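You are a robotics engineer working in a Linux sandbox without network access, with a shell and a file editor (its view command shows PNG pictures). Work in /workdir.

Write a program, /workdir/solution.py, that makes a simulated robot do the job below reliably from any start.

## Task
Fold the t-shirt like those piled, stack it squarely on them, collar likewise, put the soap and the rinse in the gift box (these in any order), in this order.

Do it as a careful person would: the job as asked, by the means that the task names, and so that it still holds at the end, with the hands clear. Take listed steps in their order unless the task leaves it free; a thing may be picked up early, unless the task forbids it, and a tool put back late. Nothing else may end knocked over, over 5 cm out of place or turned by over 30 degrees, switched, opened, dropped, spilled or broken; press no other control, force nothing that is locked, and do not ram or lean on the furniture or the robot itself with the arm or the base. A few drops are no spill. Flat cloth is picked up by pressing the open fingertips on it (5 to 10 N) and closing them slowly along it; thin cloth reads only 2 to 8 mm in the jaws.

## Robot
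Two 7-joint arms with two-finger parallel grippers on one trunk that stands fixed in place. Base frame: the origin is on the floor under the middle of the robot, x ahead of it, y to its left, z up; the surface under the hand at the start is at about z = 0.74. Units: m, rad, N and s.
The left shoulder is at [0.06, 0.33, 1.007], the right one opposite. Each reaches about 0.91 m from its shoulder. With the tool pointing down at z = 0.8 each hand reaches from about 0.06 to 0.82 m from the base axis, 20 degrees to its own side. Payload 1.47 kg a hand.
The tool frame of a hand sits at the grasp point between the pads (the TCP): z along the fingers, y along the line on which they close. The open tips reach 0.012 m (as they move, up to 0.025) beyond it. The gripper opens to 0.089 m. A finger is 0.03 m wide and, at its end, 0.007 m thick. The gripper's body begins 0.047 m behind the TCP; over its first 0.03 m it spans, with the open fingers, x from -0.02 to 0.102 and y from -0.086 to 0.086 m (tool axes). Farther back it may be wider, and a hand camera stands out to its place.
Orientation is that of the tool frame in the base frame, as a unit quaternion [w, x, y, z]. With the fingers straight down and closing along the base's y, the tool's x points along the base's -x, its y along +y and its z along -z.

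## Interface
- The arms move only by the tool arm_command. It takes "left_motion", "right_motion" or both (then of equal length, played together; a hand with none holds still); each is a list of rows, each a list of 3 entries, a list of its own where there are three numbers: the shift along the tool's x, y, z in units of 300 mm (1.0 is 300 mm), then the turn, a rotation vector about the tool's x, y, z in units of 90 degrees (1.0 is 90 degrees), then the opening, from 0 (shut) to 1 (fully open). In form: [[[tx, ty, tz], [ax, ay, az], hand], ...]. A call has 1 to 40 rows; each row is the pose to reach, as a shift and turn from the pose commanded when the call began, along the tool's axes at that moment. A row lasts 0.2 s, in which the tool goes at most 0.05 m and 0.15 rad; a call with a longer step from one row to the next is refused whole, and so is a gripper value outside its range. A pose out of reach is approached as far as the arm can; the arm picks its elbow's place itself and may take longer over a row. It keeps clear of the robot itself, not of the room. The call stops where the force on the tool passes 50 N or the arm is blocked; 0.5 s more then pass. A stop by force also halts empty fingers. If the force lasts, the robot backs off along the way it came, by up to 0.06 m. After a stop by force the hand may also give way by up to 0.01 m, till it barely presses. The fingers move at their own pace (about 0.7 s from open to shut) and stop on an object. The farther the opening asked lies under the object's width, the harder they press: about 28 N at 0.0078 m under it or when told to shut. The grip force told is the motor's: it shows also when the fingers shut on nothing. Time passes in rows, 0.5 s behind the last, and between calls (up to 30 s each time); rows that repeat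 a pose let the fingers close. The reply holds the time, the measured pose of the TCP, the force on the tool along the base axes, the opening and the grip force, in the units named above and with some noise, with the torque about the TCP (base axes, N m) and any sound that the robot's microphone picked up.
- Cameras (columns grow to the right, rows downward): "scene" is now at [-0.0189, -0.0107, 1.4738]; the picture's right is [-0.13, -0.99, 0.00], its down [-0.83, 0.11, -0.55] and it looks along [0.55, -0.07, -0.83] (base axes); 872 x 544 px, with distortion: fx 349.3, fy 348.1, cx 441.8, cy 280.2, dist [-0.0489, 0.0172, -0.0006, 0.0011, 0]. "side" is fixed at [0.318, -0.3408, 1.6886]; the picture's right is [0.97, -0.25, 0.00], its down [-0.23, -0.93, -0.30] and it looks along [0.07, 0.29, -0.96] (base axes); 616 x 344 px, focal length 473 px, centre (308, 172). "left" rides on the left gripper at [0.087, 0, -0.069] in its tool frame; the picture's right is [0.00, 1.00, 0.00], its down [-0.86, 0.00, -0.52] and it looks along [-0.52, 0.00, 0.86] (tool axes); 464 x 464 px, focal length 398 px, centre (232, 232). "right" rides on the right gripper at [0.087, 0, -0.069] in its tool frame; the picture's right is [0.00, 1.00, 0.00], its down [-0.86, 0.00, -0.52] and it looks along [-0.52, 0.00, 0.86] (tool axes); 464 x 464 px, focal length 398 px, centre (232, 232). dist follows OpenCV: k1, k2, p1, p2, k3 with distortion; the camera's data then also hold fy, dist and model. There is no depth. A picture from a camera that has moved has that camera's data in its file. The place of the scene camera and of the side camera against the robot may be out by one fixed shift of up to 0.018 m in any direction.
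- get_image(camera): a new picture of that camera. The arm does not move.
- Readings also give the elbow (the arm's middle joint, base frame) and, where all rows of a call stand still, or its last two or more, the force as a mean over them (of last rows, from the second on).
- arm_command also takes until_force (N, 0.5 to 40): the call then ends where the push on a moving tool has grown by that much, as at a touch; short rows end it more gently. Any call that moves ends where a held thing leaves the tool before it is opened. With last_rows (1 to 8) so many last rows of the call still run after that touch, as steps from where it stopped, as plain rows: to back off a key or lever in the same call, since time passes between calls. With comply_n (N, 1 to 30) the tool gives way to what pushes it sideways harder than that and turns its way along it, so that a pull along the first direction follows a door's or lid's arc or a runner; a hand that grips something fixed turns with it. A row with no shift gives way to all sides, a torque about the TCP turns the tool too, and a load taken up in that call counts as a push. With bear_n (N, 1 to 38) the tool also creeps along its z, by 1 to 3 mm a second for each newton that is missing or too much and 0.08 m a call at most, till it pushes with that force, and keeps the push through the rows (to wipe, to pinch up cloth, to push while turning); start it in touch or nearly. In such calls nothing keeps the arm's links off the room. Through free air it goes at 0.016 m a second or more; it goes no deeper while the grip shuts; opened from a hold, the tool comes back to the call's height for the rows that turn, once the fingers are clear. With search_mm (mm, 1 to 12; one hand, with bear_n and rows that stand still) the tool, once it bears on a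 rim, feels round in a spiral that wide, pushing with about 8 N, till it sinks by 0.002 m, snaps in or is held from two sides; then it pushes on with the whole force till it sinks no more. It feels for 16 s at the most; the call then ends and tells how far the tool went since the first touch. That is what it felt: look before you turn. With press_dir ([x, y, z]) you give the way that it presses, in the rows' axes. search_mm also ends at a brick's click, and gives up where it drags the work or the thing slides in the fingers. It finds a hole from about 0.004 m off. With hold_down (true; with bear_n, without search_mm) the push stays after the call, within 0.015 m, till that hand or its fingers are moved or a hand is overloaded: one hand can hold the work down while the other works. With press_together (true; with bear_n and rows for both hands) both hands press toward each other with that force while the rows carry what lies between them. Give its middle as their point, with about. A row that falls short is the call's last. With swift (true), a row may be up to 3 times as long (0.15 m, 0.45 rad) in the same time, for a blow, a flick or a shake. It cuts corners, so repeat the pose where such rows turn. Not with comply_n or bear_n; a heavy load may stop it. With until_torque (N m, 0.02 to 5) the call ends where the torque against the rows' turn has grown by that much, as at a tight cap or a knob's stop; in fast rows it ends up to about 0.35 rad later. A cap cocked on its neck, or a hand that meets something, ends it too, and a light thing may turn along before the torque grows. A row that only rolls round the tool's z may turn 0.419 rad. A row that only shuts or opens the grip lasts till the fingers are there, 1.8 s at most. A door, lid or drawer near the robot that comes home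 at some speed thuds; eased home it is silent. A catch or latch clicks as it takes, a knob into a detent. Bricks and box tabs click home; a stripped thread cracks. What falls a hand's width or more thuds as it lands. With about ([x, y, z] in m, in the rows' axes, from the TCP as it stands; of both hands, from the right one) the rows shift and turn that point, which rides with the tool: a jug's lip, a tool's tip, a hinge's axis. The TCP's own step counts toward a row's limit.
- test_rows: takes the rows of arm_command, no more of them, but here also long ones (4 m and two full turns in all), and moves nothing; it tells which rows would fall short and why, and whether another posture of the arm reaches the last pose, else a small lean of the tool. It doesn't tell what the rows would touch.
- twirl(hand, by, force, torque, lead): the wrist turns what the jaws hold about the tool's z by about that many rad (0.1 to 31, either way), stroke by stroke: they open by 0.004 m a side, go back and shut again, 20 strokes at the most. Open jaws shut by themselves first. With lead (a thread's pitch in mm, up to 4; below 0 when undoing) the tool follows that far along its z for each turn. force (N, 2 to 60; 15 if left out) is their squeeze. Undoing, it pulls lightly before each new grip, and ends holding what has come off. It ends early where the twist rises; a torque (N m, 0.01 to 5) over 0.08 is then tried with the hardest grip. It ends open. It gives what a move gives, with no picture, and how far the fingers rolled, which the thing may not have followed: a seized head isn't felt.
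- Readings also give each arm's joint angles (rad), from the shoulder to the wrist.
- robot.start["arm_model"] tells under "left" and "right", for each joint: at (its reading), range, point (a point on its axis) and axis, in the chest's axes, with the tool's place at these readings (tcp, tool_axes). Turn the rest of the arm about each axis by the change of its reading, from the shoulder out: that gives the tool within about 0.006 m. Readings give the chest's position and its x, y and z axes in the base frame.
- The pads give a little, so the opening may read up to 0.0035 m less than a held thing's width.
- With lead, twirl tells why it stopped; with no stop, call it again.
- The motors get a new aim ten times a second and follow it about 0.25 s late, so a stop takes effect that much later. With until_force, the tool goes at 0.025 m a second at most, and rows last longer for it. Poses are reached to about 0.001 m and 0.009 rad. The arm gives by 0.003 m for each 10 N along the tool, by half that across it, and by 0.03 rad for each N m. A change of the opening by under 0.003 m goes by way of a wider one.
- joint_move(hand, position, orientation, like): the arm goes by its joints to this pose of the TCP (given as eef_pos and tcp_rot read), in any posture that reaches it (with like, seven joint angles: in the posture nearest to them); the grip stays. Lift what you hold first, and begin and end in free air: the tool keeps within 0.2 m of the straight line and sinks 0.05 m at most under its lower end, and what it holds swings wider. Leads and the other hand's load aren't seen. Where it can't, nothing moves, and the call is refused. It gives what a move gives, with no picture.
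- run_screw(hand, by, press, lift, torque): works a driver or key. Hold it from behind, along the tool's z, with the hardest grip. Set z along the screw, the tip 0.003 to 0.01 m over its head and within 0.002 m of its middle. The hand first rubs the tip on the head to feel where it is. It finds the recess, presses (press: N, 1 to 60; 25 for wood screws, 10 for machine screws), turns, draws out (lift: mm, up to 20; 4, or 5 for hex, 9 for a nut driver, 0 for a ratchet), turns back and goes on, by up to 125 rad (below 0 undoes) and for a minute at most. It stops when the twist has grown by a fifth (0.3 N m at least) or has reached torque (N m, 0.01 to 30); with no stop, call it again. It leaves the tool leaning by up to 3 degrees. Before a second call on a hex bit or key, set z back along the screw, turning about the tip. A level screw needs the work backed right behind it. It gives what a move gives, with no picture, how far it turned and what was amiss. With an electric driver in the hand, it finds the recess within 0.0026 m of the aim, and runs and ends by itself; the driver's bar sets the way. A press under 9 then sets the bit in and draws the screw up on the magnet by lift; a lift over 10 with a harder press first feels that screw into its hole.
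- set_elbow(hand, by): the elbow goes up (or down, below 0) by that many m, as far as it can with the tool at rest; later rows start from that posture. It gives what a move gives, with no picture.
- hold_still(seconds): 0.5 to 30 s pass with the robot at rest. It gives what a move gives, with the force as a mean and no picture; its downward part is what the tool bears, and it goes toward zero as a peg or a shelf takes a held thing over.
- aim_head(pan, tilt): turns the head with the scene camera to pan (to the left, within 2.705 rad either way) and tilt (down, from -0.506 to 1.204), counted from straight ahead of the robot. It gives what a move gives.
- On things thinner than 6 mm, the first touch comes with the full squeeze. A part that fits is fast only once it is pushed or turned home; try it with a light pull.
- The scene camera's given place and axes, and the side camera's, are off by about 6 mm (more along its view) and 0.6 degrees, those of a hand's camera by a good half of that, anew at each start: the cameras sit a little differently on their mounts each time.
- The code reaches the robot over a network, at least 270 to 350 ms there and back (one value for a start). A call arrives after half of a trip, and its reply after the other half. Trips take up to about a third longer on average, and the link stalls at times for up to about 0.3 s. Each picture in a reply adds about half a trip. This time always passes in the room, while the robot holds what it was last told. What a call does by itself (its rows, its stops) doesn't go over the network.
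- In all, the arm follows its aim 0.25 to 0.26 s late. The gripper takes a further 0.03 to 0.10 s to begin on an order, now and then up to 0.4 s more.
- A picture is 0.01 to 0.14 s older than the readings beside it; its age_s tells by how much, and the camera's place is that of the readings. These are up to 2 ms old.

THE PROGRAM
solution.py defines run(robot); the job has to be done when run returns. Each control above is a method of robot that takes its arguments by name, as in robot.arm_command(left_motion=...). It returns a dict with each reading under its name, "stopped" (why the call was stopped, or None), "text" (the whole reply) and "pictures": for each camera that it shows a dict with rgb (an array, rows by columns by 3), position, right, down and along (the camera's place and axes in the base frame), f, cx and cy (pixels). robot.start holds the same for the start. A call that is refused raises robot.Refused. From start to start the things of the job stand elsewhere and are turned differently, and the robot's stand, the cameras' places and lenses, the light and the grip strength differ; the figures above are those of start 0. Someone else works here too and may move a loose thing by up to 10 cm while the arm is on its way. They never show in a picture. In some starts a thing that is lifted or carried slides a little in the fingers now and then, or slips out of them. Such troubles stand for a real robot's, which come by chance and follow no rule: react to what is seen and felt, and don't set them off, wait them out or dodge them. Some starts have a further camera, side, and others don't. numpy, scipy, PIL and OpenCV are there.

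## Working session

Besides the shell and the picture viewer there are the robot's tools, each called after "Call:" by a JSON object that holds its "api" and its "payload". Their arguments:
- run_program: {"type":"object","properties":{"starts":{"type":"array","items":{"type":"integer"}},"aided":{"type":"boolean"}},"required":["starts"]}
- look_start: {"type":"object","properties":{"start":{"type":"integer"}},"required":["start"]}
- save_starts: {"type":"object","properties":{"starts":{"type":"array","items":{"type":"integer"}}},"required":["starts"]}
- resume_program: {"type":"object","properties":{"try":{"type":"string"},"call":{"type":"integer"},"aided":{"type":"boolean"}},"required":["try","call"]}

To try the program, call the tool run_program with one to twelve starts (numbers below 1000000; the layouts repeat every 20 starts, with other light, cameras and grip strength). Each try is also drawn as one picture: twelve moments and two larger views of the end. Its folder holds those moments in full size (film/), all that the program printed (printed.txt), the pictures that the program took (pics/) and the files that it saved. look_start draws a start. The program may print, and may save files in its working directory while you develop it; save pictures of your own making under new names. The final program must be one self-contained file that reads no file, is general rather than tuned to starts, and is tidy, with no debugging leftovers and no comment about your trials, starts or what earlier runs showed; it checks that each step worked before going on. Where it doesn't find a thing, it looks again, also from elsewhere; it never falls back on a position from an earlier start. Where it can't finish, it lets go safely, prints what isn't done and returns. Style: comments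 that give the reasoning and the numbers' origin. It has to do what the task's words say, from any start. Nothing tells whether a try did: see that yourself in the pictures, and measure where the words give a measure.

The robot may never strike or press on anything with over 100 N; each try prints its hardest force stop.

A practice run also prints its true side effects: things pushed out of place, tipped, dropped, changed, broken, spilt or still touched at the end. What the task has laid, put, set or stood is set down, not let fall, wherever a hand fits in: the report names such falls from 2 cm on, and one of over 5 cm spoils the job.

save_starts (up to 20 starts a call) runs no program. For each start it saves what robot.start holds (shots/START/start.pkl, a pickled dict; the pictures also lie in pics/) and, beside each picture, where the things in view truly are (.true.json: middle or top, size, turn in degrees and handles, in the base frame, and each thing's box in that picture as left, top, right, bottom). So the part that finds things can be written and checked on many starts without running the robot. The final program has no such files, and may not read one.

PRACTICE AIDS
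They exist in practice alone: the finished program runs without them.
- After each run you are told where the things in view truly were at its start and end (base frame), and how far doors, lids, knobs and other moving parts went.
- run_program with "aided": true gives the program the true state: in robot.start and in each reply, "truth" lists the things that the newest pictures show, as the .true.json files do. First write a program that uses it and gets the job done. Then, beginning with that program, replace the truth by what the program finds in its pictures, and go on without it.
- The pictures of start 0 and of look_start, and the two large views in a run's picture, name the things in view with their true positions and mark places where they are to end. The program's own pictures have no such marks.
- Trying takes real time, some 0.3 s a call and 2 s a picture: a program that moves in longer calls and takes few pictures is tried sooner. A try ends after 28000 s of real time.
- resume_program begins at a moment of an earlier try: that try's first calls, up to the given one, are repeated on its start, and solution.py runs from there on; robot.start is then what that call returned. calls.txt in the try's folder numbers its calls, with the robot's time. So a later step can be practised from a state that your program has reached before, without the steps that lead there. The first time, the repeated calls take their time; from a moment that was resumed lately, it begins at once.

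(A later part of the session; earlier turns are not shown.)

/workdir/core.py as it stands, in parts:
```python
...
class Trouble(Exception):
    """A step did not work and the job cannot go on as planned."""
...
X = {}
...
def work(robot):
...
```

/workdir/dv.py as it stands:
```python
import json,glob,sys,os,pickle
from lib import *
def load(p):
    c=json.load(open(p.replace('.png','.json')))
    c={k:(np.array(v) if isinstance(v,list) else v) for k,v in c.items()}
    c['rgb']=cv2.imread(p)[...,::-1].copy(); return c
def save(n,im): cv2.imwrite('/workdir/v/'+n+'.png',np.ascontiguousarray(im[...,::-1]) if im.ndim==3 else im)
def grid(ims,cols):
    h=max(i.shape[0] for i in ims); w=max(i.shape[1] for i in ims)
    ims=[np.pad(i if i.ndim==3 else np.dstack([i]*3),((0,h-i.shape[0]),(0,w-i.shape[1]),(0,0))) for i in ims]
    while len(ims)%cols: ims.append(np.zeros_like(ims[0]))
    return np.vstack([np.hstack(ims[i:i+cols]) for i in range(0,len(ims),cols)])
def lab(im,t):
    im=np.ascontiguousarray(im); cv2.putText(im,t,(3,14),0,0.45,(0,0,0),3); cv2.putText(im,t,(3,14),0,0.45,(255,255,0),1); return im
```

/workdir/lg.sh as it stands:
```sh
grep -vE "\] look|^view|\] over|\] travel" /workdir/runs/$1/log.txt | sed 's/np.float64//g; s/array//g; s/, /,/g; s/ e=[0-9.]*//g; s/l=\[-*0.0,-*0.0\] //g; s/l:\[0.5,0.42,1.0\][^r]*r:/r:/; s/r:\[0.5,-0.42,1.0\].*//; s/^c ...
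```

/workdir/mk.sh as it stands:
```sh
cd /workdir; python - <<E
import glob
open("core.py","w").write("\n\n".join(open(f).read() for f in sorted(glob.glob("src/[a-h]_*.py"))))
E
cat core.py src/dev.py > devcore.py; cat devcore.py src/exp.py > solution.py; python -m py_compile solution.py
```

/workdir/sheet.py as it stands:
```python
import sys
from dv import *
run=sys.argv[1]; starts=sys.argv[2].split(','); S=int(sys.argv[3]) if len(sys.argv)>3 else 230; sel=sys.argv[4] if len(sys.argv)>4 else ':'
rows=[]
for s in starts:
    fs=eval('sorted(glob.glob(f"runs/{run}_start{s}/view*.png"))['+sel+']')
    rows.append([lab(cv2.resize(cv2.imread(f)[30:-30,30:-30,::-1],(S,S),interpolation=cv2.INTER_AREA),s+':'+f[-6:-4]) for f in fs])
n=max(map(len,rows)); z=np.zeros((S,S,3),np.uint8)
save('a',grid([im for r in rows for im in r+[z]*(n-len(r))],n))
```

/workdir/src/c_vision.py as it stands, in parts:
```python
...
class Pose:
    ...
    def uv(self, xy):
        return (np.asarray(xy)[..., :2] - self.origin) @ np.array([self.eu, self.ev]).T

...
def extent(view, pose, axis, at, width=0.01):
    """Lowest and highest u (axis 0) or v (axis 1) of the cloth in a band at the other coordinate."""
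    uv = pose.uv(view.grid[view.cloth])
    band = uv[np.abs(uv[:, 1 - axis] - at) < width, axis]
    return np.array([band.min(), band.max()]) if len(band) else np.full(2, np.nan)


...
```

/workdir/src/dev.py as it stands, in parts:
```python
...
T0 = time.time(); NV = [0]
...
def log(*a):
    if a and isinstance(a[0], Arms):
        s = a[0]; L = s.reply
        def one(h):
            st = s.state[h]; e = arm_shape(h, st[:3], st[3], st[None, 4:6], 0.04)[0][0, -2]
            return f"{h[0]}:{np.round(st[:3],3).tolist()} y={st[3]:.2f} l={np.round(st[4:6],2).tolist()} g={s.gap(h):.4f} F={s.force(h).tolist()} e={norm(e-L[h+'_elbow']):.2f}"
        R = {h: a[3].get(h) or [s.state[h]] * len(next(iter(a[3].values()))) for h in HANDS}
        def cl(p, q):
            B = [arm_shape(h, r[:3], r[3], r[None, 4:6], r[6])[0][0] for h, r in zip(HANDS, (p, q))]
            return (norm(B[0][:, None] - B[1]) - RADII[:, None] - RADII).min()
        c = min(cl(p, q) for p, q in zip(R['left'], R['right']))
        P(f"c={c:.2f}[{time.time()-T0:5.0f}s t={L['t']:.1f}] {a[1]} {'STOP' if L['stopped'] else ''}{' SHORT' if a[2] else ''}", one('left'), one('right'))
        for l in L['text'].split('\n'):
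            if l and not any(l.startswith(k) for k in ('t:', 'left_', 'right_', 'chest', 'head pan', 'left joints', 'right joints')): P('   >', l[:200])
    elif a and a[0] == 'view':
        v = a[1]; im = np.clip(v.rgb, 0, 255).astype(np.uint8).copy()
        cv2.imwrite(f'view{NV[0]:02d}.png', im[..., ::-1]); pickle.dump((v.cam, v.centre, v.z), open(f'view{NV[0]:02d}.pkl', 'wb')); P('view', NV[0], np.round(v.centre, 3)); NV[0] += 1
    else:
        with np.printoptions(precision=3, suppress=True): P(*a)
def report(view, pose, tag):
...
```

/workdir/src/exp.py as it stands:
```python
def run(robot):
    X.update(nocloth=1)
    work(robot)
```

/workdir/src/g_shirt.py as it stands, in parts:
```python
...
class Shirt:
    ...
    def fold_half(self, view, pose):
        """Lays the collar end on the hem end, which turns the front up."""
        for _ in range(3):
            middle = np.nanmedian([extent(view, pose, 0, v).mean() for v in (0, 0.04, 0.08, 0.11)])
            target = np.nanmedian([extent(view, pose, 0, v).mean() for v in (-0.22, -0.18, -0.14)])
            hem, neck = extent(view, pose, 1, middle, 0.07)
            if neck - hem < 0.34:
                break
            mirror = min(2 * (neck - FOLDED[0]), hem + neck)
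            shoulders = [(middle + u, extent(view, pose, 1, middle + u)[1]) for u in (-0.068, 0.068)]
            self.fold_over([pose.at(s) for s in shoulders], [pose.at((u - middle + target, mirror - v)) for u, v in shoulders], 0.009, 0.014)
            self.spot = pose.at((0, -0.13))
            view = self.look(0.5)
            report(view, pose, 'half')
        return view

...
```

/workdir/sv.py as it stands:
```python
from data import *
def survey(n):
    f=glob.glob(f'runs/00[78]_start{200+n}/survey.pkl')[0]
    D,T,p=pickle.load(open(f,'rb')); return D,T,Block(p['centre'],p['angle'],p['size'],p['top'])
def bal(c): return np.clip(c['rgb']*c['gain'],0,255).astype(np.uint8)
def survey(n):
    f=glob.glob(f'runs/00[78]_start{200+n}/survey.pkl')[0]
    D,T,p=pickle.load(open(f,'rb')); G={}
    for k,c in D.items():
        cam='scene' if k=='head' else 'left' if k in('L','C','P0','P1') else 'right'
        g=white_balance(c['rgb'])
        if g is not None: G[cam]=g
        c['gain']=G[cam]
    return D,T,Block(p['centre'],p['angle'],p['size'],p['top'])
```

```bash
cd /workdir; python - <<'E'
s=open('src/c_vision.py').read()
s=s.replace('''    band = uv[np.abs(uv[:, 1 - axis] - at) < width, axis]
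    return np.array([band.min(), band.max()]) if len(band) else np.full(2, np.nan)''','''    off = np.abs(uv[:, 1 - axis] - at)
    band = uv[off < off.min() + width, axis]
    return np.array([band.min(), band.max()])''')
open('src/c_vision.py','w').write(s)
E
sed -i 's/np.nanmedian/np.median/g' src/g_shirt.py; sh mk.sh; cp /tmp/f/log.txt runs/fake/ && sh lg.sh fake 200 | grep -E -v "\] (down|touch|release)|^   [uv]:" | sed 's/ F=\[[^]]*\]//g'
```

```text
fit Pose([0.5277,-0.127],287.3,1,misfit 0.835) 0.03044
hem guesses [(Pose([0.3155,-0.1737],223.6,-1,misfit 0.542),0.22)]
tips ((([ 0.524,-0.137]),([-0.447, 0.895]),0.3591029644012451),(([0.406,0.079]),([-0.155,-0.988]),0.3797729015350342))
lay plan [(0.36),(0.32),(0.51),(0.4)] ('right','left') 0
[t=15.4] pinch  l:[0.404,0.064,0.75] y=4.56 g=0.0040 r:[0.517,-0.124,0.75] y=5.18 g=0.0040
[t=20.4] lift  l:[0.54,-0.15,1.07] y=2.44 l=[0.15,-0.26] g=0.0040 r:[0.32,-0.15,1.07] y=3.06 g=0.0040
[t=21.6] stretch  l:[0.6,-0.15,1.07] y=2.44 l=[0.15,-0.26] g=0.0040 r:[0.26,-0.15,1.07] y=3.06 g=0.0040
[t=25.0] lay  l:[0.596,0.18,0.752] y=2.44 g=0.0040 r:[0.264,0.18,0.752] y=3.06 g=0.0040
fit Pose([0.4421,0.1564],94.3,1,misfit 0.497) 0.081216
hem guesses [(Pose([0.4444,0.1596],93.3,1,misfit 0.083),0.22),(Pose([0.4444,0.1596],93.3,1,misfit 0.083),0.42)]
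hem [(([ 0.302,-0.11 ]),([1.   ,0.021]),([-0.021, 1.   ])),(([ 0.618,-0.09 ]),([-0.995,-0.098]),([-0.098, 0.995]))] Pose([0.509,0.0],-17.2,1,misfit 0.000)
lay plan [(1.49),(15.47),(15.42),(15.68),(15.43)] ('left','right') -1.8707963267948966
[t=40.2] pinch  l:[0.327,-0.098,0.75] y=4.73 g=0.0040 r:[0.592,-0.081,0.75] y=4.81 g=0.0040
[t=44.8] lift  l:[0.506,0.132,1.21] y=2.84 l=[0.15,0.0] g=0.0040 r:[0.432,-0.107,1.21] y=2.84 g=0.0040
[t=45.8] stretch  l:[0.513,0.156,1.21] y=2.84 l=[0.15,0.0] g=0.0040 r:[0.425,-0.131,1.21] y=2.84 g=0.0040
[t=49.4] lay  l:[0.302,0.217,0.75] y=2.84 l=[-0.3,0.0] g=0.0040 r:[0.216,-0.062,0.75] y=2.84 g=0.0040
fit Pose([0.5524,0.0186],1.6,1,misfit 0.049) 0.145124
flat Pose([0.5524,0.0186],1.6,1,misfit 0.049) 
fold plan 0.1 ('right','left') [([0.307,0.159]),([0.567,0.21 ])] [([0.309,0.074]),([0.572,0.037])]
[t=64.4] pinch  l:[0.567,0.196,0.75] y=3.17 g=0.0040 r:[0.307,0.145,0.75] y=3.17 g=0.0040
[t=66.4] fold  l:[0.571,0.053,0.752] y=3.17 l=[-0.15,0.0] g=0.0040 r:[0.308,0.09,0.752] y=3.17 g=0.0040
[t=68.2] sweep  l:[0.573,0.008,0.876] y=3.17 l=[-0.15,0.0] g=0.0250 r:[0.31,0.045,0.876] y=3.17 g=0.0250
side Pose([0.5524,0.0186],1.6,1,misfit 0.049) 
shifted Pose([0.549,0.0296],2.3,1,misfit 0.063)
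fold plan 0.11 ('left','right') [([ 0.304,-0.132]),([ 0.606,-0.204])] [([ 0.301,-0.059]),([0.596,0.038])]
[t=81.4] pinch  l:[0.303,-0.118,0.75] y=3.18 g=0.0040 r:[0.605,-0.19,0.75] y=3.18 g=0.0040
[t=84.2] fold  l:[0.302,-0.075,0.752] y=3.18 g=0.0040 r:[0.596,0.022,0.752] y=3.18 l=[0.0,0.15] g=0.0040
[t=86.0] sweep  l:[0.3,-0.03,0.876] y=3.18 g=0.0250 r:[0.595,0.067,0.876] y=3.18 l=[0.0,0.15] g=0.0250
side Pose([0.549,0.0296],2.3,1,misfit 0.063) 
fold plan 0.47 ('left','right') [([0.717,0.107]),([ 0.716,-0.03 ])] [([0.273,0.075]),([ 0.286,-0.06 ])]
[t=99.0] pinch  l:[0.703,0.106,0.755] y=4.78 g=0.0040 r:[0.702,-0.031,0.755] y=1.64 l=[-0.01,0.12] g=0.0040
[t=102.8] fold  l:[0.289,0.076,0.758] y=4.78 g=0.0040 r:[0.302,-0.059,0.758] y=1.64 l=[0.08,0.13] g=0.0040
[t=104.6] sweep  l:[0.245,0.073,0.882] y=4.78 g=0.0250 r:[0.257,-0.062,0.882] y=1.64 l=[0.08,0.13] g=0.0250
half Pose([0.549,0.0296],2.3,1,misfit 0.063) 
```

```bash
cd /workdir; time python fake.py && cp /tmp/f/log.txt runs/fake/ && sh lg.sh fake 200 | grep -E -v "\] (down|touch|release)|^   [uv]:" | sed 's/ F=\[[^]]*\]//g' | tail -n +33
```

```text
Block([0.489, -0.05],0.0,[0.56, 0.56],0.740)
[ 0.676 -0.402]
False
[ 0.468 -0.546]
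True
[t=104.6] sweep  l:[0.245,0.073,0.882] y=4.78 g=0.0250 r:[0.257,-0.062,0.882] y=1.64 l=[0.08,0.13] g=0.0250
half Pose([0.549,0.0296],2.3,1,misfit 0.063) 
packet Block([0.3784,0.0157],179.2,[0.23,0.179],0.758) Pose([0.4372,0.0205],182.9,-1,misfit 0.059) stray 0.0018233371832073048
carry plan 0.06 ('left',)
[t=117.2] pinch  l:[0.475,0.014,0.763] y=1.56 g=0.0040 
[t=123.8] carry  l:[0.544,0.316,1.054] y=4.28 g=0.0040 
[t=126.4] lay  l:[0.362,0.401,0.82] y=4.28 g=0.0040 
stacked Pose([0.3707,0.3814],332.4,-1,misfit 0.102) Block([0.4239,0.3558],328.7,[0.23,0.179],0.830) off [-0.008 -0.015] -6.284943757615905 stray 0.0017207754152712973
[t=137.0] pinch  l:[0.437,0.366,0.831] y=3.14 g=0.0040 
[t=141.2] lift  l:[0.557,-0.015,1.22] y=3.14 l=[0.5,0.0] g=0.0040 
[t=142.8] shake  l:[0.557,-0.015,1.22] y=3.14 l=[0.5,0.0] g=0.0040 
[t=146.4] lay  l:[0.299,0.065,0.76] y=3.14 g=0.0040 
[t=161.2] pinch  l:[0.452,-0.033,0.761] y=3.14 g=0.0040 
[t=164.4] lift  l:[0.557,-0.015,1.22] y=3.14 l=[0.5,0.0] g=0.0040 
[t=166.0] shake  l:[0.557,-0.015,1.22] y=3.14 l=[0.5,0.0] g=0.0040 
[t=169.6] lay  l:[0.299,0.065,0.76] y=3.14 g=0.0040 
[t=176.2] soap  r:[0.593,-0.298,0.778] y=2.46 g=0.0620
[t=181.0] feel  r:[0.593,-0.298,0.732] y=2.46 g=0.0620
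[t=182.0] soap  r:[0.593,-0.298,0.74] y=2.46 g=0.0620
[t=183.0] soap  r:[0.593,-0.298,0.74] y=2.46 g=0.0400
[t=186.4] carry  r:[0.311,-0.343,0.806] y=3.09 g=0.0400
box stays 0 nan
[t=190.4] carry  r:[0.628,-0.33,0.806] y=3.09 g=0.0400
[t=198.0] feel  r:[0.628,-0.33,0.719] y=3.09 g=0.0400
[t=199.0] soap  r:[0.628,-0.33,0.719] y=3.09 g=0.0500
[t=201.0] soap  r:[0.628,-0.33,0.88] y=3.09 g=0.0500
[t=204.2] rinse  r:[0.405,-0.46,0.793] y=1.47 g=0.0580
[t=209.6] feel  r:[0.405,-0.46,0.732] y=1.47 g=0.0580
[t=210.6] rinse  r:[0.405,-0.46,0.739] y=1.47 g=0.0580
[t=211.6] rinse  r:[0.405,-0.46,0.739] y=1.47 g=0.0350
[t=218.0] carry  r:[0.311,-0.333,0.806] y=4.66 g=0.0350
box stays 1946 1.0
[t=225.2] feel  r:[0.311,-0.333,0.732] y=4.66 g=0.0350
[t=226.2] rinse  r:[0.311,-0.333,0.732] y=4.66 g=0.0460
[t=228.0] rinse  r:[0.311,-0.333,0.88] y=4.66 g=0.0460/workdir/devcore.py:906: RuntimeWarning: Mean of empty slice.
  log('box stays', brown.sum(), view.covered_by(box, 0.008)[brown].mean())
numpy/_core/_methods.py:144: RuntimeWarning: invalid value encountered in scalar divide
  ret = ret.dtype.type(ret / rcount)

real	0m10.652s
user	0m10.767s
sys	0m0.068s
```

```bash
cd /workdir; python - <<'E'
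s=open('src/dev.py').read()
s=s.replace("        pickle.dump","        pickle.dump")
s=s.replace("    elif a and a[0] == 'view':\n","    elif a and a[0] == 'view':\n        if time.time() - T0 > X.get('limit', 1e9): X['limit'] = 1e9; late = True\n        else: late = False\n")
s=s.replace("NV[0] += 1\n","NV[0] += 1\n        if late: raise Trouble('dev time limit')\n")
open('src/dev.py','w').write(s)
open('src/exp.py','w').write('''def run(robot):
    X.update(limit=3000)
    work(robot)
''')
E
sh mk.sh
```

```text
(no output)
```

Call:
{"api": "run_program", "payload": {"starts": [240,241,242,243,244,247,249,251,253,254,256,258], "aided": true}}

```text
start 240: the program ran to its end; ended at 449 s after 200 calls; force stops 0; side effects: none; picture: runs/010_start240/film.png
truly, at the start (base frame, m): tie-dyed t-shirt middle [0.455, 0.016, 0.772], its own corners (two of the hem, then the upper outer ends) [[0.534, 0.02, 0.741], [0.462, 0.012, 0.741], [0.406, 0.114, 0.741], [0.51, -0.061, 0.741]], the middle of its top edge [0.371, 0.038, 0.745], 21% lying open; soap middle [0.541, -0.335, 0.761], turned -105.0 degrees; gift box top [0.348, -0.294, 0.753], turned -93.0 degrees; rinse middle [0.579, -0.168, 0.758], turned 179.0 degrees; gift box middle [0.348, -0.294, 0.766], turned -93.0 degrees; gift board middle [0.418, -0.297, 0.744], turned -93.0 degrees; bandana middle [0.586, -0.46, 0.765], its own corners [[0.565, -0.48, 0.741], [0.492, -0.407, 0.747], [0.572, -0.509, 0.765], [0.708, -0.466, 0.741]], 17% lying open
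truly, at the end (base frame, m): tie-dyed t-shirt middle [0.438, 0.398, 0.833], its own corners (two of the hem, then the upper outer ends) [[0.533, 0.395, 0.822], [0.45, 0.306, 0.813], [0.483, 0.282, 0.811], [0.44, 0.44, 0.838]], the middle of its top edge [0.517, 0.359, 0.822], 23% lying open; soap middle [0.317, -0.308, 0.765], turned -92.0 degrees; gift box top [0.352, -0.294, 0.753], turned -94.0 degrees; rinse middle [0.392, -0.283, 0.771], turned 176.0 degrees; folded stock shirt middle [0.422, 0.398, 0.801], turned -114.0 degrees; folded stock shirt middle [0.419, 0.393, 0.78], turned -113.0 degrees; folded stock shirt middle [0.428, 0.397, 0.759], turned -115.0 degrees; bandana middle [0.586, -0.46, 0.765], its own corners [[0.565, -0.48, 0.741], [0.492, -0.407, 0.747], [0.572, -0.509, 0.765], [0.708, -0.466, 0.741]], 17% lying open; market board middle [0.426, 0.395, 0.744], turned -114.0 degrees; gift board middle [0.418, -0.297, 0.744], turned -93.0 degrees; gift box middle [0.352, -0.294, 0.766], turned -94.0 degrees

start 241: the program ran to its end; ended at 491 s after 214 calls; force stops 0; side effects: none; picture: runs/010_start241/film.png
truly, at the start (base frame, m): tie-dyed t-shirt middle [0.511, 0.084, 0.772], its own corners (two of the hem, then the upper outer ends) [[0.432, 0.08, 0.741], [0.504, 0.088, 0.741], [0.56, -0.014, 0.741], [0.456, 0.161, 0.741]], the middle of its top edge [0.595, 0.062, 0.745], 20% lying open; soap middle [0.6, -0.248, 0.761], turned -6.0 degrees; gift box top [0.428, -0.24, 0.753], turned -91.0 degrees; rinse middle [0.615, -0.181, 0.785], turned 94.0 degrees; gift box middle [0.428, -0.24, 0.766], turned -91.0 degrees; gift board middle [0.498, -0.242, 0.744], turned -91.0 degrees
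truly, at the end (base frame, m): tie-dyed t-shirt middle [0.469, 0.439, 0.83], its own corners (two of the hem, then the upper outer ends) [[0.542, 0.49, 0.825], [0.533, 0.434, 0.82], [0.49, 0.448, 0.829], [0.43, 0.49, 0.82]], the middle of its top edge [0.555, 0.485, 0.813], 24% lying open; soap middle [0.394, -0.255, 0.765], turned -90.0 degrees; gift box top [0.428, -0.24, 0.753], turned -91.0 degrees; rinse middle [0.462, -0.229, 0.789], turned 95.0 degrees; folded stock shirt middle [0.484, 0.439, 0.801], turned -64.0 degrees; folded stock shirt middle [0.485, 0.433, 0.78], turned -63.0 degrees; folded stock shirt middle [0.492, 0.438, 0.759], turned -66.0 degrees; market board middle [0.488, 0.44, 0.744], turned -64.0 degrees; bandana middle [0.636, -0.41, 0.765], its own corners [[0.615, -0.43, 0.741], [0.542, -0.357, 0.747], [0.622, -0.459, 0.765], [0.758, -0.416, 0.741]], 17% lying open; gift box middle [0.428, -0.24, 0.766], turned -91.0 degrees; gift board middle [0.498, -0.242, 0.744], turned -91.0 degrees

start 242: the program ran to its end; ended at 104 s after 54 calls; force stops 0; side effects: none; picture: runs/010_start242/film.png
truly, at the start (base frame, m): tie-dyed t-shirt middle [0.555, -0.084, 0.772], its own corners (two of the hem, then the upper outer ends) [[0.634, -0.08, 0.741], [0.562, -0.088, 0.741], [0.506, 0.014, 0.741], [0.61, -0.161, 0.741]], the middle of its top edge [0.471, -0.062, 0.745], 21% lying open; soap middle [0.631, -0.292, 0.758], turned 132.0 degrees; gift box top [0.43, -0.394, 0.753], turned -89.0 degrees; rinse middle [0.665, -0.432, 0.785], turned -140.0 degrees; folded stock shirt middle [0.525, 0.205, 0.801], turned -87.0 degrees; folded stock shirt middle [0.524, 0.199, 0.78], turned -86.0 degrees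; folded stock shirt middle [0.536, 0.206, 0.759], turned -89.0 degrees; market board middle [0.529, 0.204, 0.744], turned -87.0 degrees; gift box middle [0.43, -0.394, 0.766], turned -89.0 degrees; gift board middle [0.5, -0.392, 0.744], turned -89.0 degrees; bandana middle [0.686, -0.56, 0.765], its own corners [[0.665, -0.58, 0.741], [0.592, -0.507, 0.747], [0.672, -0.609, 0.765], [0.808, -0.566, 0.741]], 17% lying open
truly, at the end (base frame, m): tie-dyed t-shirt middle [0.536, 0.259, 0.797], its own corners (two of the hem, then the upper outer ends) [[0.423, 0.078, 0.756], [0.682, 0.132, 0.75], [0.688, 0.356, 0.75], [0.378, 0.361, 0.752]], the middle of its top edge [0.549, 0.263, 0.818], 46% lying open; soap middle [0.631, -0.292, 0.758], turned 132.0 degrees; gift box top [0.43, -0.394, 0.753], turned -89.0 degrees; rinse middle [0.665, -0.432, 0.785], turned -140.0 degrees; gift box middle [0.43, -0.394, 0.766], turned -89.0 degrees; gift board middle [0.5, -0.392, 0.744], turned -89.0 degrees; folded stock shirt middle [0.525, 0.205, 0.801], turned -87.0 degrees; folded stock shirt middle [0.524, 0.199, 0.78], turned -86.0 degrees; folded stock shirt middle [0.536, 0.206, 0.759], turned -89.0 degrees; bandana middle [0.686, -0.56, 0.765], its own corners [[0.665, -0.58, 0.741], [0.592, -0.507, 0.747], [0.672, -0.609, 0.765], [0.808, -0.566, 0.741]], 17% lying open; market board middle [0.529, 0.204, 0.744], turned -87.0 degrees
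Stopped: the t-shirt is not to be seen. Not done: fold the t-shirt and stack it on the pile; put the soap and the rinse in the gift box.

start 243: the program ran to its end; ended at 445 s after 163 calls; force stops 0; side effects: none; picture: runs/010_start243/film.png
truly, at the start (base frame, m): tie-dyed t-shirt middle [0.511, 0.034, 0.772], its own corners (two of the hem, then the upper outer ends) [[0.432, 0.03, 0.741], [0.504, 0.038, 0.741], [0.56, -0.064, 0.741], [0.456, 0.111, 0.741]], the middle of its top edge [0.595, 0.012, 0.745], 20% lying open; soap middle [0.591, -0.113, 0.752], turned 98.0 degrees; gift box top [0.388, -0.302, 0.753], turned -89.0 degrees; rinse middle [0.501, -0.359, 0.785], turned -171.0 degrees; gift box middle [0.388, -0.302, 0.766], turned -89.0 degrees; gift board middle [0.458, -0.301, 0.744], turned -89.0 degrees; folded stock shirt middle [0.451, 0.428, 0.801], turned -98.0 degrees; folded stock shirt middle [0.449, 0.422, 0.78], turned -97.0 degrees; bandana middle [0.636, -0.46, 0.765], its own corners [[0.615, -0.48, 0.741], [0.542, -0.407, 0.747], [0.622, -0.509, 0.765], [0.758, -0.466, 0.741]], 17% lying open; folded stock shirt middle [0.459, 0.418, 0.759], turned -100.0 degrees; market board middle [0.455, 0.426, 0.744], turned -98.0 degrees
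truly, at the end (base frame, m): tie-dyed t-shirt middle [0.458, -0.087, 0.748], its own corners (two of the hem, then the upper outer ends) [[0.409, -0.036, 0.742], [0.351, -0.137, 0.767], [0.632, -0.144, 0.756], [0.464, -0.052, 0.743]], the middle of its top edge [0.633, -0.038, 0.742], 56% lying open; soap middle [0.384, -0.438, 0.752], turned 97.0 degrees; gift box top [0.402, -0.299, 0.753], turned -91.0 degrees; rinse middle [0.515, -0.359, 0.785], turned -172.0 degrees; folded stock shirt middle [0.451, 0.428, 0.801], turned -98.0 degrees; folded stock shirt middle [0.449, 0.422, 0.78], turned -97.0 degrees; folded stock shirt middle [0.459, 0.418, 0.759], turned -100.0 degrees; market board middle [0.455, 0.426, 0.744], turned -98.0 degrees; bandana middle [0.636, -0.46, 0.765], its own corners [[0.615, -0.48, 0.741], [0.542, -0.407, 0.747], [0.622, -0.509, 0.765], [0.758, -0.466, 0.741]], 17% lying open; gift board middle [0.472, -0.3, 0.744], turned -91.0 degrees; gift box middle [0.402, -0.299, 0.766], turned -91.0 degrees
Stopped: the t-shirt would not lie flat. Not done: fold the t-shirt and stack it on the pile; put the soap and the rinse in the gift box.

start 244: the program ran to its end; ended at 669 s after 246 calls; force stops 0; side effects: none; picture: runs/010_start244/film.png
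truly, at the start (base frame, m): tie-dyed t-shirt middle [0.461, 0.034, 0.772], its own corners (two of the hem, then the upper outer ends) [[0.382, 0.03, 0.741], [0.454, 0.038, 0.741], [0.51, -0.064, 0.741], [0.406, 0.111, 0.741]], the middle of its top edge [0.545, 0.012, 0.745], 20% lying open; soap middle [0.454, -0.135, 0.752], turned 34.0 degrees; gift box top [0.355, -0.31, 0.753], turned -88.0 degrees; rinse middle [0.472, -0.336, 0.785], turned -168.0 degrees; gift box middle [0.355, -0.31, 0.766], turned -88.0 degrees; gift board middle [0.425, -0.308, 0.744], turned -88.0 degrees; bandana middle [0.586, -0.46, 0.765], its own corners [[0.565, -0.48, 0.741], [0.492, -0.407, 0.747], [0.572, -0.509, 0.765], [0.708, -0.466, 0.741]], 17% lying open; folded stock shirt middle [0.421, 0.338, 0.801], turned -68.0 degrees; folded stock shirt middle [0.422, 0.332, 0.78], turned -67.0 degrees; folded stock shirt middle [0.43, 0.339, 0.759], turned -70.0 degrees; market board middle [0.425, 0.338, 0.744], turned -68.0 degrees
truly, at the end (base frame, m): tie-dyed t-shirt middle [0.423, -0.166, 0.754], its own corners (two of the hem, then the upper outer ends) [[0.344, -0.175, 0.777], [0.232, -0.174, 0.746], [0.426, 0.018, 0.744], [0.575, -0.172, 0.764]], the middle of its top edge [0.608, -0.162, 0.742], 41% lying open; soap middle [0.359, -0.442, 0.752], turned 34.0 degrees; gift box top [0.381, -0.294, 0.753], turned -91.0 degrees; rinse middle [0.499, -0.322, 0.785], turned -170.0 degrees; folded stock shirt middle [0.421, 0.338, 0.801], turned -68.0 degrees; folded stock shirt middle [0.422, 0.332, 0.78], turned -67.0 degrees; bandana middle [0.586, -0.46, 0.765], its own corners [[0.565, -0.48, 0.741], [0.492, -0.407, 0.747], [0.572, -0.509, 0.765], [0.708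, -0.466, 0.741]], 17% lying open; folded stock shirt middle [0.43, 0.339, 0.759], turned -70.0 degrees; market board middle [0.425, 0.338, 0.744], turned -68.0 degrees; gift board middle [0.449, -0.297, 0.744], turned -91.0 degrees; gift box middle [0.381, -0.294, 0.766], turned -91.0 degrees
Stopped: the t-shirt would not lie flat. Not done: fold the t-shirt and stack it on the pile; put the soap and the rinse in the gift box.

start 247: the program ran to its end; ended at 664 s after 249 calls; force stops 0; side effects: none; picture: runs/010_start247/film.png
truly, at the start (base frame, m): tie-dyed t-shirt middle [0.555, -0.084, 0.772], its own corners (two of the hem, then the upper outer ends) [[0.634, -0.079, 0.741], [0.562, -0.088, 0.741], [0.506, 0.014, 0.741], [0.61, -0.161, 0.741]], the middle of its top edge [0.471, -0.062, 0.745], 21% lying open; soap middle [0.658, -0.453, 0.761], turned 30.0 degrees; gift box top [0.463, -0.405, 0.753], turned -88.0 degrees; rinse middle [0.657, -0.297, 0.776], turned 76.0 degrees; gift box middle [0.463, -0.405, 0.766], turned -88.0 degrees; gift board middle [0.533, -0.403, 0.744], turned -88.0 degrees
truly, at the end (base frame, m): tie-dyed t-shirt middle [0.543, 0.002, 0.749], its own corners (two of the hem, then the upper outer ends) [[0.6, -0.02, 0.751], [0.636, 0.045, 0.768], [0.374, 0.058, 0.752], [0.483, -0.124, 0.753]], the middle of its top edge [0.375, -0.038, 0.742], 55% lying open; soap middle [0.675, -0.441, 0.761], turned 32.0 degrees; gift box top [0.479, -0.397, 0.753], turned -87.0 degrees; rinse middle [0.467, -0.537, 0.776], turned 76.0 degrees; folded stock shirt middle [0.54, 0.322, 0.801], turned -92.0 degrees; folded stock shirt middle [0.539, 0.317, 0.78], turned -91.0 degrees; gift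 box middle [0.479, -0.397, 0.766], turned -87.0 degrees; folded stock shirt middle [0.549, 0.318, 0.759], turned -94.0 degrees; gift board middle [0.549, -0.393, 0.744], turned -87.0 degrees; market board middle [0.544, 0.321, 0.744], turned -92.0 degrees; bandana middle [0.686, -0.56, 0.765], its own corners [[0.665, -0.58, 0.741], [0.592, -0.507, 0.747], [0.672, -0.609, 0.765], [0.809, -0.566, 0.741]], 17% lying open
Stopped: the t-shirt would not lie flat. Not done: fold the t-shirt and stack it on the pile; put the soap and the rinse in the gift box.

start 249: the program ran to its end; ended at 108 s after 55 calls; force stops 0; side effects: none; picture: runs/010_start249/film.png
truly, at the start (base frame, m): tie-dyed t-shirt middle [0.561, -0.066, 0.772], its own corners (two of the hem, then the upper outer ends) [[0.482, -0.07, 0.741], [0.554, -0.062, 0.741], [0.61, -0.164, 0.741], [0.506, 0.011, 0.741]], the middle of its top edge [0.645, -0.088, 0.745], 20% lying open; soap middle [0.696, -0.449, 0.758], turned 87.0 degrees; gift box top [0.446, -0.399, 0.753], turned -93.0 degrees; rinse middle [0.599, -0.464, 0.785], turned -41.0 degrees; gift box middle [0.446, -0.399, 0.766], turned -93.0 degrees; gift board middle [0.516, -0.403, 0.744], turned -93.0 degrees; folded stock shirt middle [0.506, 0.214, 0.801], turned -106.0 degrees; folded stock shirt middle [0.503, 0.208, 0.78], turned -105.0 degrees; folded stock shirt middle [0.513, 0.209, 0.759], turned -108.0 degrees; bandana middle [0.686, -0.56, 0.765], its own corners [[0.665, -0.58, 0.741], [0.592, -0.507, 0.747], [0.672, -0.609, 0.765], [0.809, -0.566, 0.741]], 17% lying open; market board middle [0.509, 0.211, 0.744], turned -106.0 degrees
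truly, at the end (base frame, m): tie-dyed t-shirt middle [0.543, 0.273, 0.792], its own corners (two of the hem, then the upper outer ends) [[0.688, 0.159, 0.742], [0.435, 0.118, 0.767], [0.39, 0.362, 0.759], [0.664, 0.356, 0.764]], the middle of its top edge [0.525, 0.255, 0.83], 45% lying open; soap middle [0.696, -0.449, 0.758], turned 87.0 degrees; gift box top [0.446, -0.399, 0.753], turned -93.0 degrees; rinse middle [0.599, -0.464, 0.785], turned -41.0 degrees; gift box middle [0.446, -0.399, 0.766], turned -93.0 degrees; gift board middle [0.516, -0.403, 0.744], turned -93.0 degrees; folded stock shirt middle [0.506, 0.214, 0.801], turned -106.0 degrees; folded stock shirt middle [0.503, 0.208, 0.78], turned -105.0 degrees; folded stock shirt middle [0.513, 0.209, 0.759], turned -108.0 degrees; market board middle [0.509, 0.211, 0.744], turned -106.0 degrees; bandana middle [0.686, -0.56, 0.765], its own corners [[0.665, -0.58, 0.741], [0.592, -0.507, 0.747], [0.672, -0.609, 0.765], [0.809, -0.566, 0.741]], 17% lying open
Stopped: the t-shirt is not to be seen. Not done: fold the t-shirt and stack it on the pile; put the soap and the rinse in the gift box.

start 251: the program ran to its end; ended at 437 s after 154 calls; force stops 0; side effects: none; picture: runs/010_start251/film.png
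truly, at the start (base frame, m): tie-dyed t-shirt middle [0.461, 0.084, 0.772], its own corners (two of the hem, then the upper outer ends) [[0.382, 0.08, 0.741], [0.454, 0.088, 0.741], [0.51, -0.014, 0.741], [0.406, 0.161, 0.741]], the middle of its top edge [0.545, 0.062, 0.745], 20% lying open; soap middle [0.471, -0.241, 0.761], turned -74.0 degrees; gift box top [0.476, -0.123, 0.75], turned -80.0 degrees; rinse middle [0.705, -0.3, 0.776], turned -85.0 degrees; gift box middle [0.476, -0.122, 0.763], turned -80.0 degrees; gift board middle [0.403, -0.243, 0.744], turned -92.0 degrees; bandana middle [0.586, -0.41, 0.765], its own corners [[0.565, -0.43, 0.741], [0.492, -0.357, 0.747], [0.572, -0.459, 0.765], [0.708, -0.416, 0.741]], 17% lying open; folded stock shirt middle [0.401, 0.429, 0.801], turned -107.0 degrees; folded stock shirt middle [0.399, 0.424, 0.78], turned -106.0 degrees
truly, at the end (base frame, m): tie-dyed t-shirt middle [0.437, -0.142, 0.76], its own corners (two of the hem, then the upper outer ends) [[0.578, -0.001, 0.742], [0.275, 0.032, 0.742], [0.265, -0.231, 0.77], [0.579, -0.224, 0.758]], the middle of its top edge [0.461, -0.157, 0.762], 60% lying open; soap middle [0.468, -0.24, 0.761], turned -71.0 degrees; gift box top [0.462, -0.074, 0.744], turned -96.0 degrees; rinse middle [0.705, -0.3, 0.776], turned -85.0 degrees; folded stock shirt middle [0.401, 0.429, 0.801], turned -107.0 degrees; folded stock shirt middle [0.399, 0.424, 0.78], turned -106.0 degrees; bandana middle [0.586, -0.41, 0.765], its own corners [[0.565, -0.43, 0.741], [0.492, -0.357, 0.747], [0.572, -0.459, 0.765], [0.708, -0.416, 0.741]], 17% lying open; folded stock shirt middle [0.408, 0.424, 0.759], turned -108.0 degrees; market board middle [0.405, 0.427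, 0.744], turned -107.0 degrees; gift board middle [0.401, -0.244, 0.744], turned -91.0 degrees; gift box middle [0.462, -0.074, 0.757], turned -96.0 degrees
Stopped: the t-shirt would not lie flat. Not done: fold the t-shirt and stack it on the pile; put the soap and the rinse in the gift box.

start 253: the program ran to its end; ended at 755 s after 281 calls; force stops 0; side effects: none; picture: runs/010_start253/film.png
truly, at the start (base frame, m): tie-dyed t-shirt middle [0.461, 0.034, 0.772], its own corners (two of the hem, then the upper outer ends) [[0.382, 0.03, 0.741], [0.454, 0.038, 0.741], [0.51, -0.064, 0.741], [0.406, 0.111, 0.741]], the middle of its top edge [0.545, 0.012, 0.745], 20% lying open; soap middle [0.476, -0.292, 0.761], turned 77.0 degrees; gift box top [0.352, -0.275, 0.753], turned -101.0 degrees; rinse middle [0.584, -0.291, 0.785], turned 124.0 degrees; gift box middle [0.352, -0.275, 0.766], turned -101.0 degrees; gift board middle [0.42, -0.289, 0.744], turned -101.0 degrees; folded stock shirt middle [0.422, 0.349, 0.801], turned -87.0 degrees; folded stock shirt middle [0.422, 0.343, 0.78], turned -86.0 degrees; bandana middle [0.586, -0.46, 0.765], its own corners [[0.565, -0.48, 0.741], [0.492, -0.407, 0.747], [0.572, -0.509, 0.765], [0.708, -0.466, 0.741]], 17% lying open; folded stock shirt middle [0.434, 0.35, 0.759], turned -89.0 degrees; market board middle [0.427, 0.348, 0.744], turned -88.0 degrees
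truly, at the end (base frame, m): tie-dyed t-shirt middle [0.462, 0.006, 0.745], its own corners (two of the hem, then the upper outer ends) [[0.234, -0.112, 0.748], [0.265, 0.136, 0.778], [0.583, 0.227, 0.744], [0.569, -0.219, 0.743]], the middle of its top edge [0.665, 0.001, 0.743], 90% lying open; soap middle [0.453, -0.507, 0.752], turned 78.0 degrees; gift box top [0.35, -0.274, 0.753], turned -110.0 degrees; rinse middle [0.348, -0.411, 0.776], turned 123.0 degrees; folded stock shirt middle [0.422, 0.349, 0.801], turned -87.0 degrees; folded stock shirt middle [0.422, 0.343, 0.78], turned -86.0 degrees; bandana middle [0.586, -0.46, 0.765], its own corners [[0.565, -0.48, 0.741], [0.492, -0.407, 0.747], [0.572, -0.509, 0.765], [0.708, -0.466, 0.741]], 17% lying open; folded stock shirt middle [0.434, 0.35, 0.759], turned -89.0 degrees; market board middle [0.427, 0.348, 0.744], turned -88.0 degrees; gift board middle [0.426, -0.282, 0.744], turned -104.0 degrees; gift box middle [0.35, -0.274, 0.766], turned -110.0 degrees
Stopped: dev time limit. Not done: fold the t-shirt and stack it on the pile; put the soap and the rinse in the gift box.

start 254: the program ran to its end; ended at 110 s after 55 calls; force stops 0; side effects: none; picture: runs/010_start254/film.png
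truly, at the start (base frame, m): tie-dyed t-shirt middle [0.555, -0.084, 0.772], its own corners (two of the hem, then the upper outer ends) [[0.634, -0.079, 0.741], [0.562, -0.088, 0.741], [0.506, 0.014, 0.741], [0.61, -0.161, 0.741]], the middle of its top edge [0.471, -0.062, 0.745], 21% lying open; soap middle [0.682, -0.353, 0.761], turned 8.0 degrees; gift box top [0.524, -0.321, 0.753], turned -179.0 degrees; rinse middle [0.65, -0.227, 0.776], turned 119.0 degrees; folded stock shirt middle [0.522, 0.219, 0.801], turned -97.0 degrees; folded stock shirt middle [0.52, 0.213, 0.78], turned -95.0 degrees; gift board middle [0.518, -0.383, 0.744], turned -90.0 degrees; folded stock shirt middle [0.53, 0.211, 0.759], turned -98.0 degrees; gift box middle [0.524, -0.321, 0.766], turned -179.0 degrees; market board middle [0.526, 0.217, 0.744], turned -97.0 degrees; bandana middle [0.686, -0.56, 0.765], its own corners [[0.665, -0.58, 0.741], [0.592, -0.507, 0.747], [0.672, -0.609, 0.765], [0.809, -0.566, 0.741]], 17% lying open
truly, at the end (base frame, m): tie-dyed t-shirt middle [0.54, 0.267, 0.799], its own corners (two of the hem, then the upper outer ends) [[0.426, 0.094, 0.751], [0.681, 0.143, 0.742], [0.701, 0.37, 0.752], [0.383, 0.36, 0.747]], the middle of its top edge [0.559, 0.243, 0.813], 47% lying open; soap middle [0.682, -0.353, 0.761], turned 8.0 degrees; gift box top [0.524, -0.321, 0.753], turned -179.0 degrees; rinse middle [0.65, -0.227, 0.776], turned 119.0 degrees; gift board middle [0.518, -0.383, 0.744], turned -90.0 degrees; gift box middle [0.524, -0.321, 0.766], turned -179.0 degrees; folded stock shirt middle [0.522, 0.219, 0.801], turned -97.0 degrees; folded stock shirt middle [0.52, 0.213, 0.78], turned -95.0 degrees; folded stock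 shirt middle [0.53, 0.211, 0.759], turned -98.0 degrees; market board middle [0.526, 0.217, 0.744], turned -97.0 degrees; bandana middle [0.686, -0.56, 0.765], its own corners [[0.665, -0.58, 0.741], [0.592, -0.507, 0.747], [0.672, -0.609, 0.765], [0.809, -0.566, 0.741]], 17% lying open
Stopped: the t-shirt is not to be seen. Not done: fold the t-shirt and stack it on the pile; put the soap and the rinse in the gift box.

start 256: the program ran to its end; ended at 445 s after 163 calls; force stops 0; side effects: none; picture: runs/010_start256/film.png
truly, at the start (base frame, m): tie-dyed t-shirt middle [0.611, -0.016, 0.772], its own corners (two of the hem, then the upper outer ends) [[0.532, -0.02, 0.741], [0.604, -0.012, 0.741], [0.66, -0.114, 0.741], [0.556, 0.061, 0.741]], the middle of its top edge [0.695, -0.038, 0.745], 20% lying open; soap middle [0.711, -0.371, 0.761], turned 47.0 degrees; gift box top [0.519, -0.339, 0.753], turned -89.0 degrees; rinse middle [0.698, -0.204, 0.758], turned -178.0 degrees; gift box middle [0.519, -0.339, 0.766], turned -89.0 degrees; gift board middle [0.589, -0.337, 0.744], turned -89.0 degrees; bandana middle [0.736, -0.51, 0.765], its own corners [[0.715, -0.53, 0.741], [0.642, -0.457, 0.747], [0.722, -0.559, 0.765], [0.858, -0.516, 0.741]], 17% lying open; folded stock shirt middle [0.551, 0.356, 0.801], turned -73.0 degrees
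truly, at the end (base frame, m): tie-dyed t-shirt middle [0.522, 0.025, 0.746], its own corners (two of the hem, then the upper outer ends) [[0.339, -0.169, 0.75], [0.392, 0.117, 0.745], [0.556, 0.093, 0.741], [0.69, -0.169, 0.744]], the middle of its top edge [0.708, 0.095, 0.742], 79% lying open; soap middle [0.711, -0.371, 0.761], turned 47.0 degrees; gift box top [0.519, -0.339, 0.753], turned -89.0 degrees; rinse middle [0.524, -0.489, 0.758], turned 0.0 degrees; folded stock shirt middle [0.551, 0.356, 0.801], turned -73.0 degrees; folded stock shirt middle [0.552, 0.35, 0.78], turned -71.0 degrees; gift box middle [0.519, -0.339, 0.766], turned -89.0 degrees; folded stock shirt middle [0.561, 0.36, 0.759], turned -74.0 degrees; market board middle [0.556, 0.356, 0.744], turned -73.0 degrees; gift board middle [0.589, -0.337, 0.744], turned -89.0 degrees; bandana middle [0.736, -0.51, 0.765], its own corners [[0.715, -0.53, 0.741], [0.642, -0.457, 0.747], [0.722, -0.559, 0.765], [0.858, -0.516, 0.741]], 17% lying open
Stopped: the t-shirt would not lie flat. Not done: fold the t-shirt and stack it on the pile; put the soap and the rinse in the gift box.

start 258: the program ran to its end; ended at 532 s after 220 calls; force stops 0; side effects: none; picture: runs/010_start258/film.png
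truly, at the start (base frame, m): tie-dyed t-shirt middle [0.511, 0.034, 0.772], its own corners (two of the hem, then the upper outer ends) [[0.432, 0.03, 0.741], [0.504, 0.038, 0.741], [0.56, -0.064, 0.741], [0.456, 0.111, 0.741]], the middle of its top edge [0.595, 0.012, 0.745], 20% lying open; soap middle [0.666, -0.232, 0.758], turned -111.0 degrees; gift box top [0.411, -0.288, 0.753], turned -87.0 degrees; rinse middle [0.536, -0.309, 0.785], turned -157.0 degrees; gift box middle [0.411, -0.288, 0.766], turned -87.0 degrees; gift board middle [0.481, -0.285, 0.744], turned -87.0 degrees; folded stock shirt middle [0.466, 0.351, 0.801], turned -109.0 degrees; bandana middle [0.636, -0.46, 0.765], its own corners [[0.615, -0.48, 0.741], [0.542, -0.407, 0.747], [0.622, -0.509, 0.765], [0.758, -0.466, 0.741]], 17% lying open; folded stock shirt middle [0.463, 0.346, 0.78], turned -108.0 degrees; folded stock shirt middle [0.473, 0.348, 0.759], turned -111.0 degrees; market board middle [0.47, 0.349, 0.744], turned -109.0 degrees
truly, at the end (base frame, m): tie-dyed t-shirt middle [0.481, 0.352, 0.826], its own corners (two of the hem, then the upper outer ends) [[0.564, 0.363, 0.813], [0.508, 0.29, 0.812], [0.571, 0.253, 0.815], [0.511, 0.403, 0.812]], the middle of its top edge [0.557, 0.306, 0.823], 30% lying open; soap middle [0.3, -0.498, 0.752], turned -112.0 degrees; gift box top [0.428, -0.292, 0.753], turned -88.0 degrees; rinse middle [0.416, -0.419, 0.776], turned -156.0 degrees; folded stock shirt middle [0.477, 0.35, 0.801], turned -109.0 degrees; folded stock shirt middle [0.474, 0.344, 0.78], turned -108.0 degrees; folded stock shirt middle [0.483, 0.346, 0.759], turned -110.0 degrees; market board middle [0.473, 0.348, 0.744], turned -109.0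 degrees; bandana middle [0.636, -0.46, 0.765], its own corners [[0.615, -0.48, 0.741], [0.542, -0.407, 0.747], [0.622, -0.509, 0.765], [0.758, -0.466, 0.741]], 17% lying open; gift box middle [0.428, -0.292, 0.766], turned -88.0 degrees; gift board middle [0.498, -0.29, 0.744], turned -88.0 degrees
Stopped: the t-shirt is not to be seen. Not done: fold the t-shirt and stack it on the pile; put the soap and the rinse in the gift box.
```

```bash
cd /workdir; python sheet.py 010 240,241,242,249,254,258 150 :13
```

```text
(no output)
```

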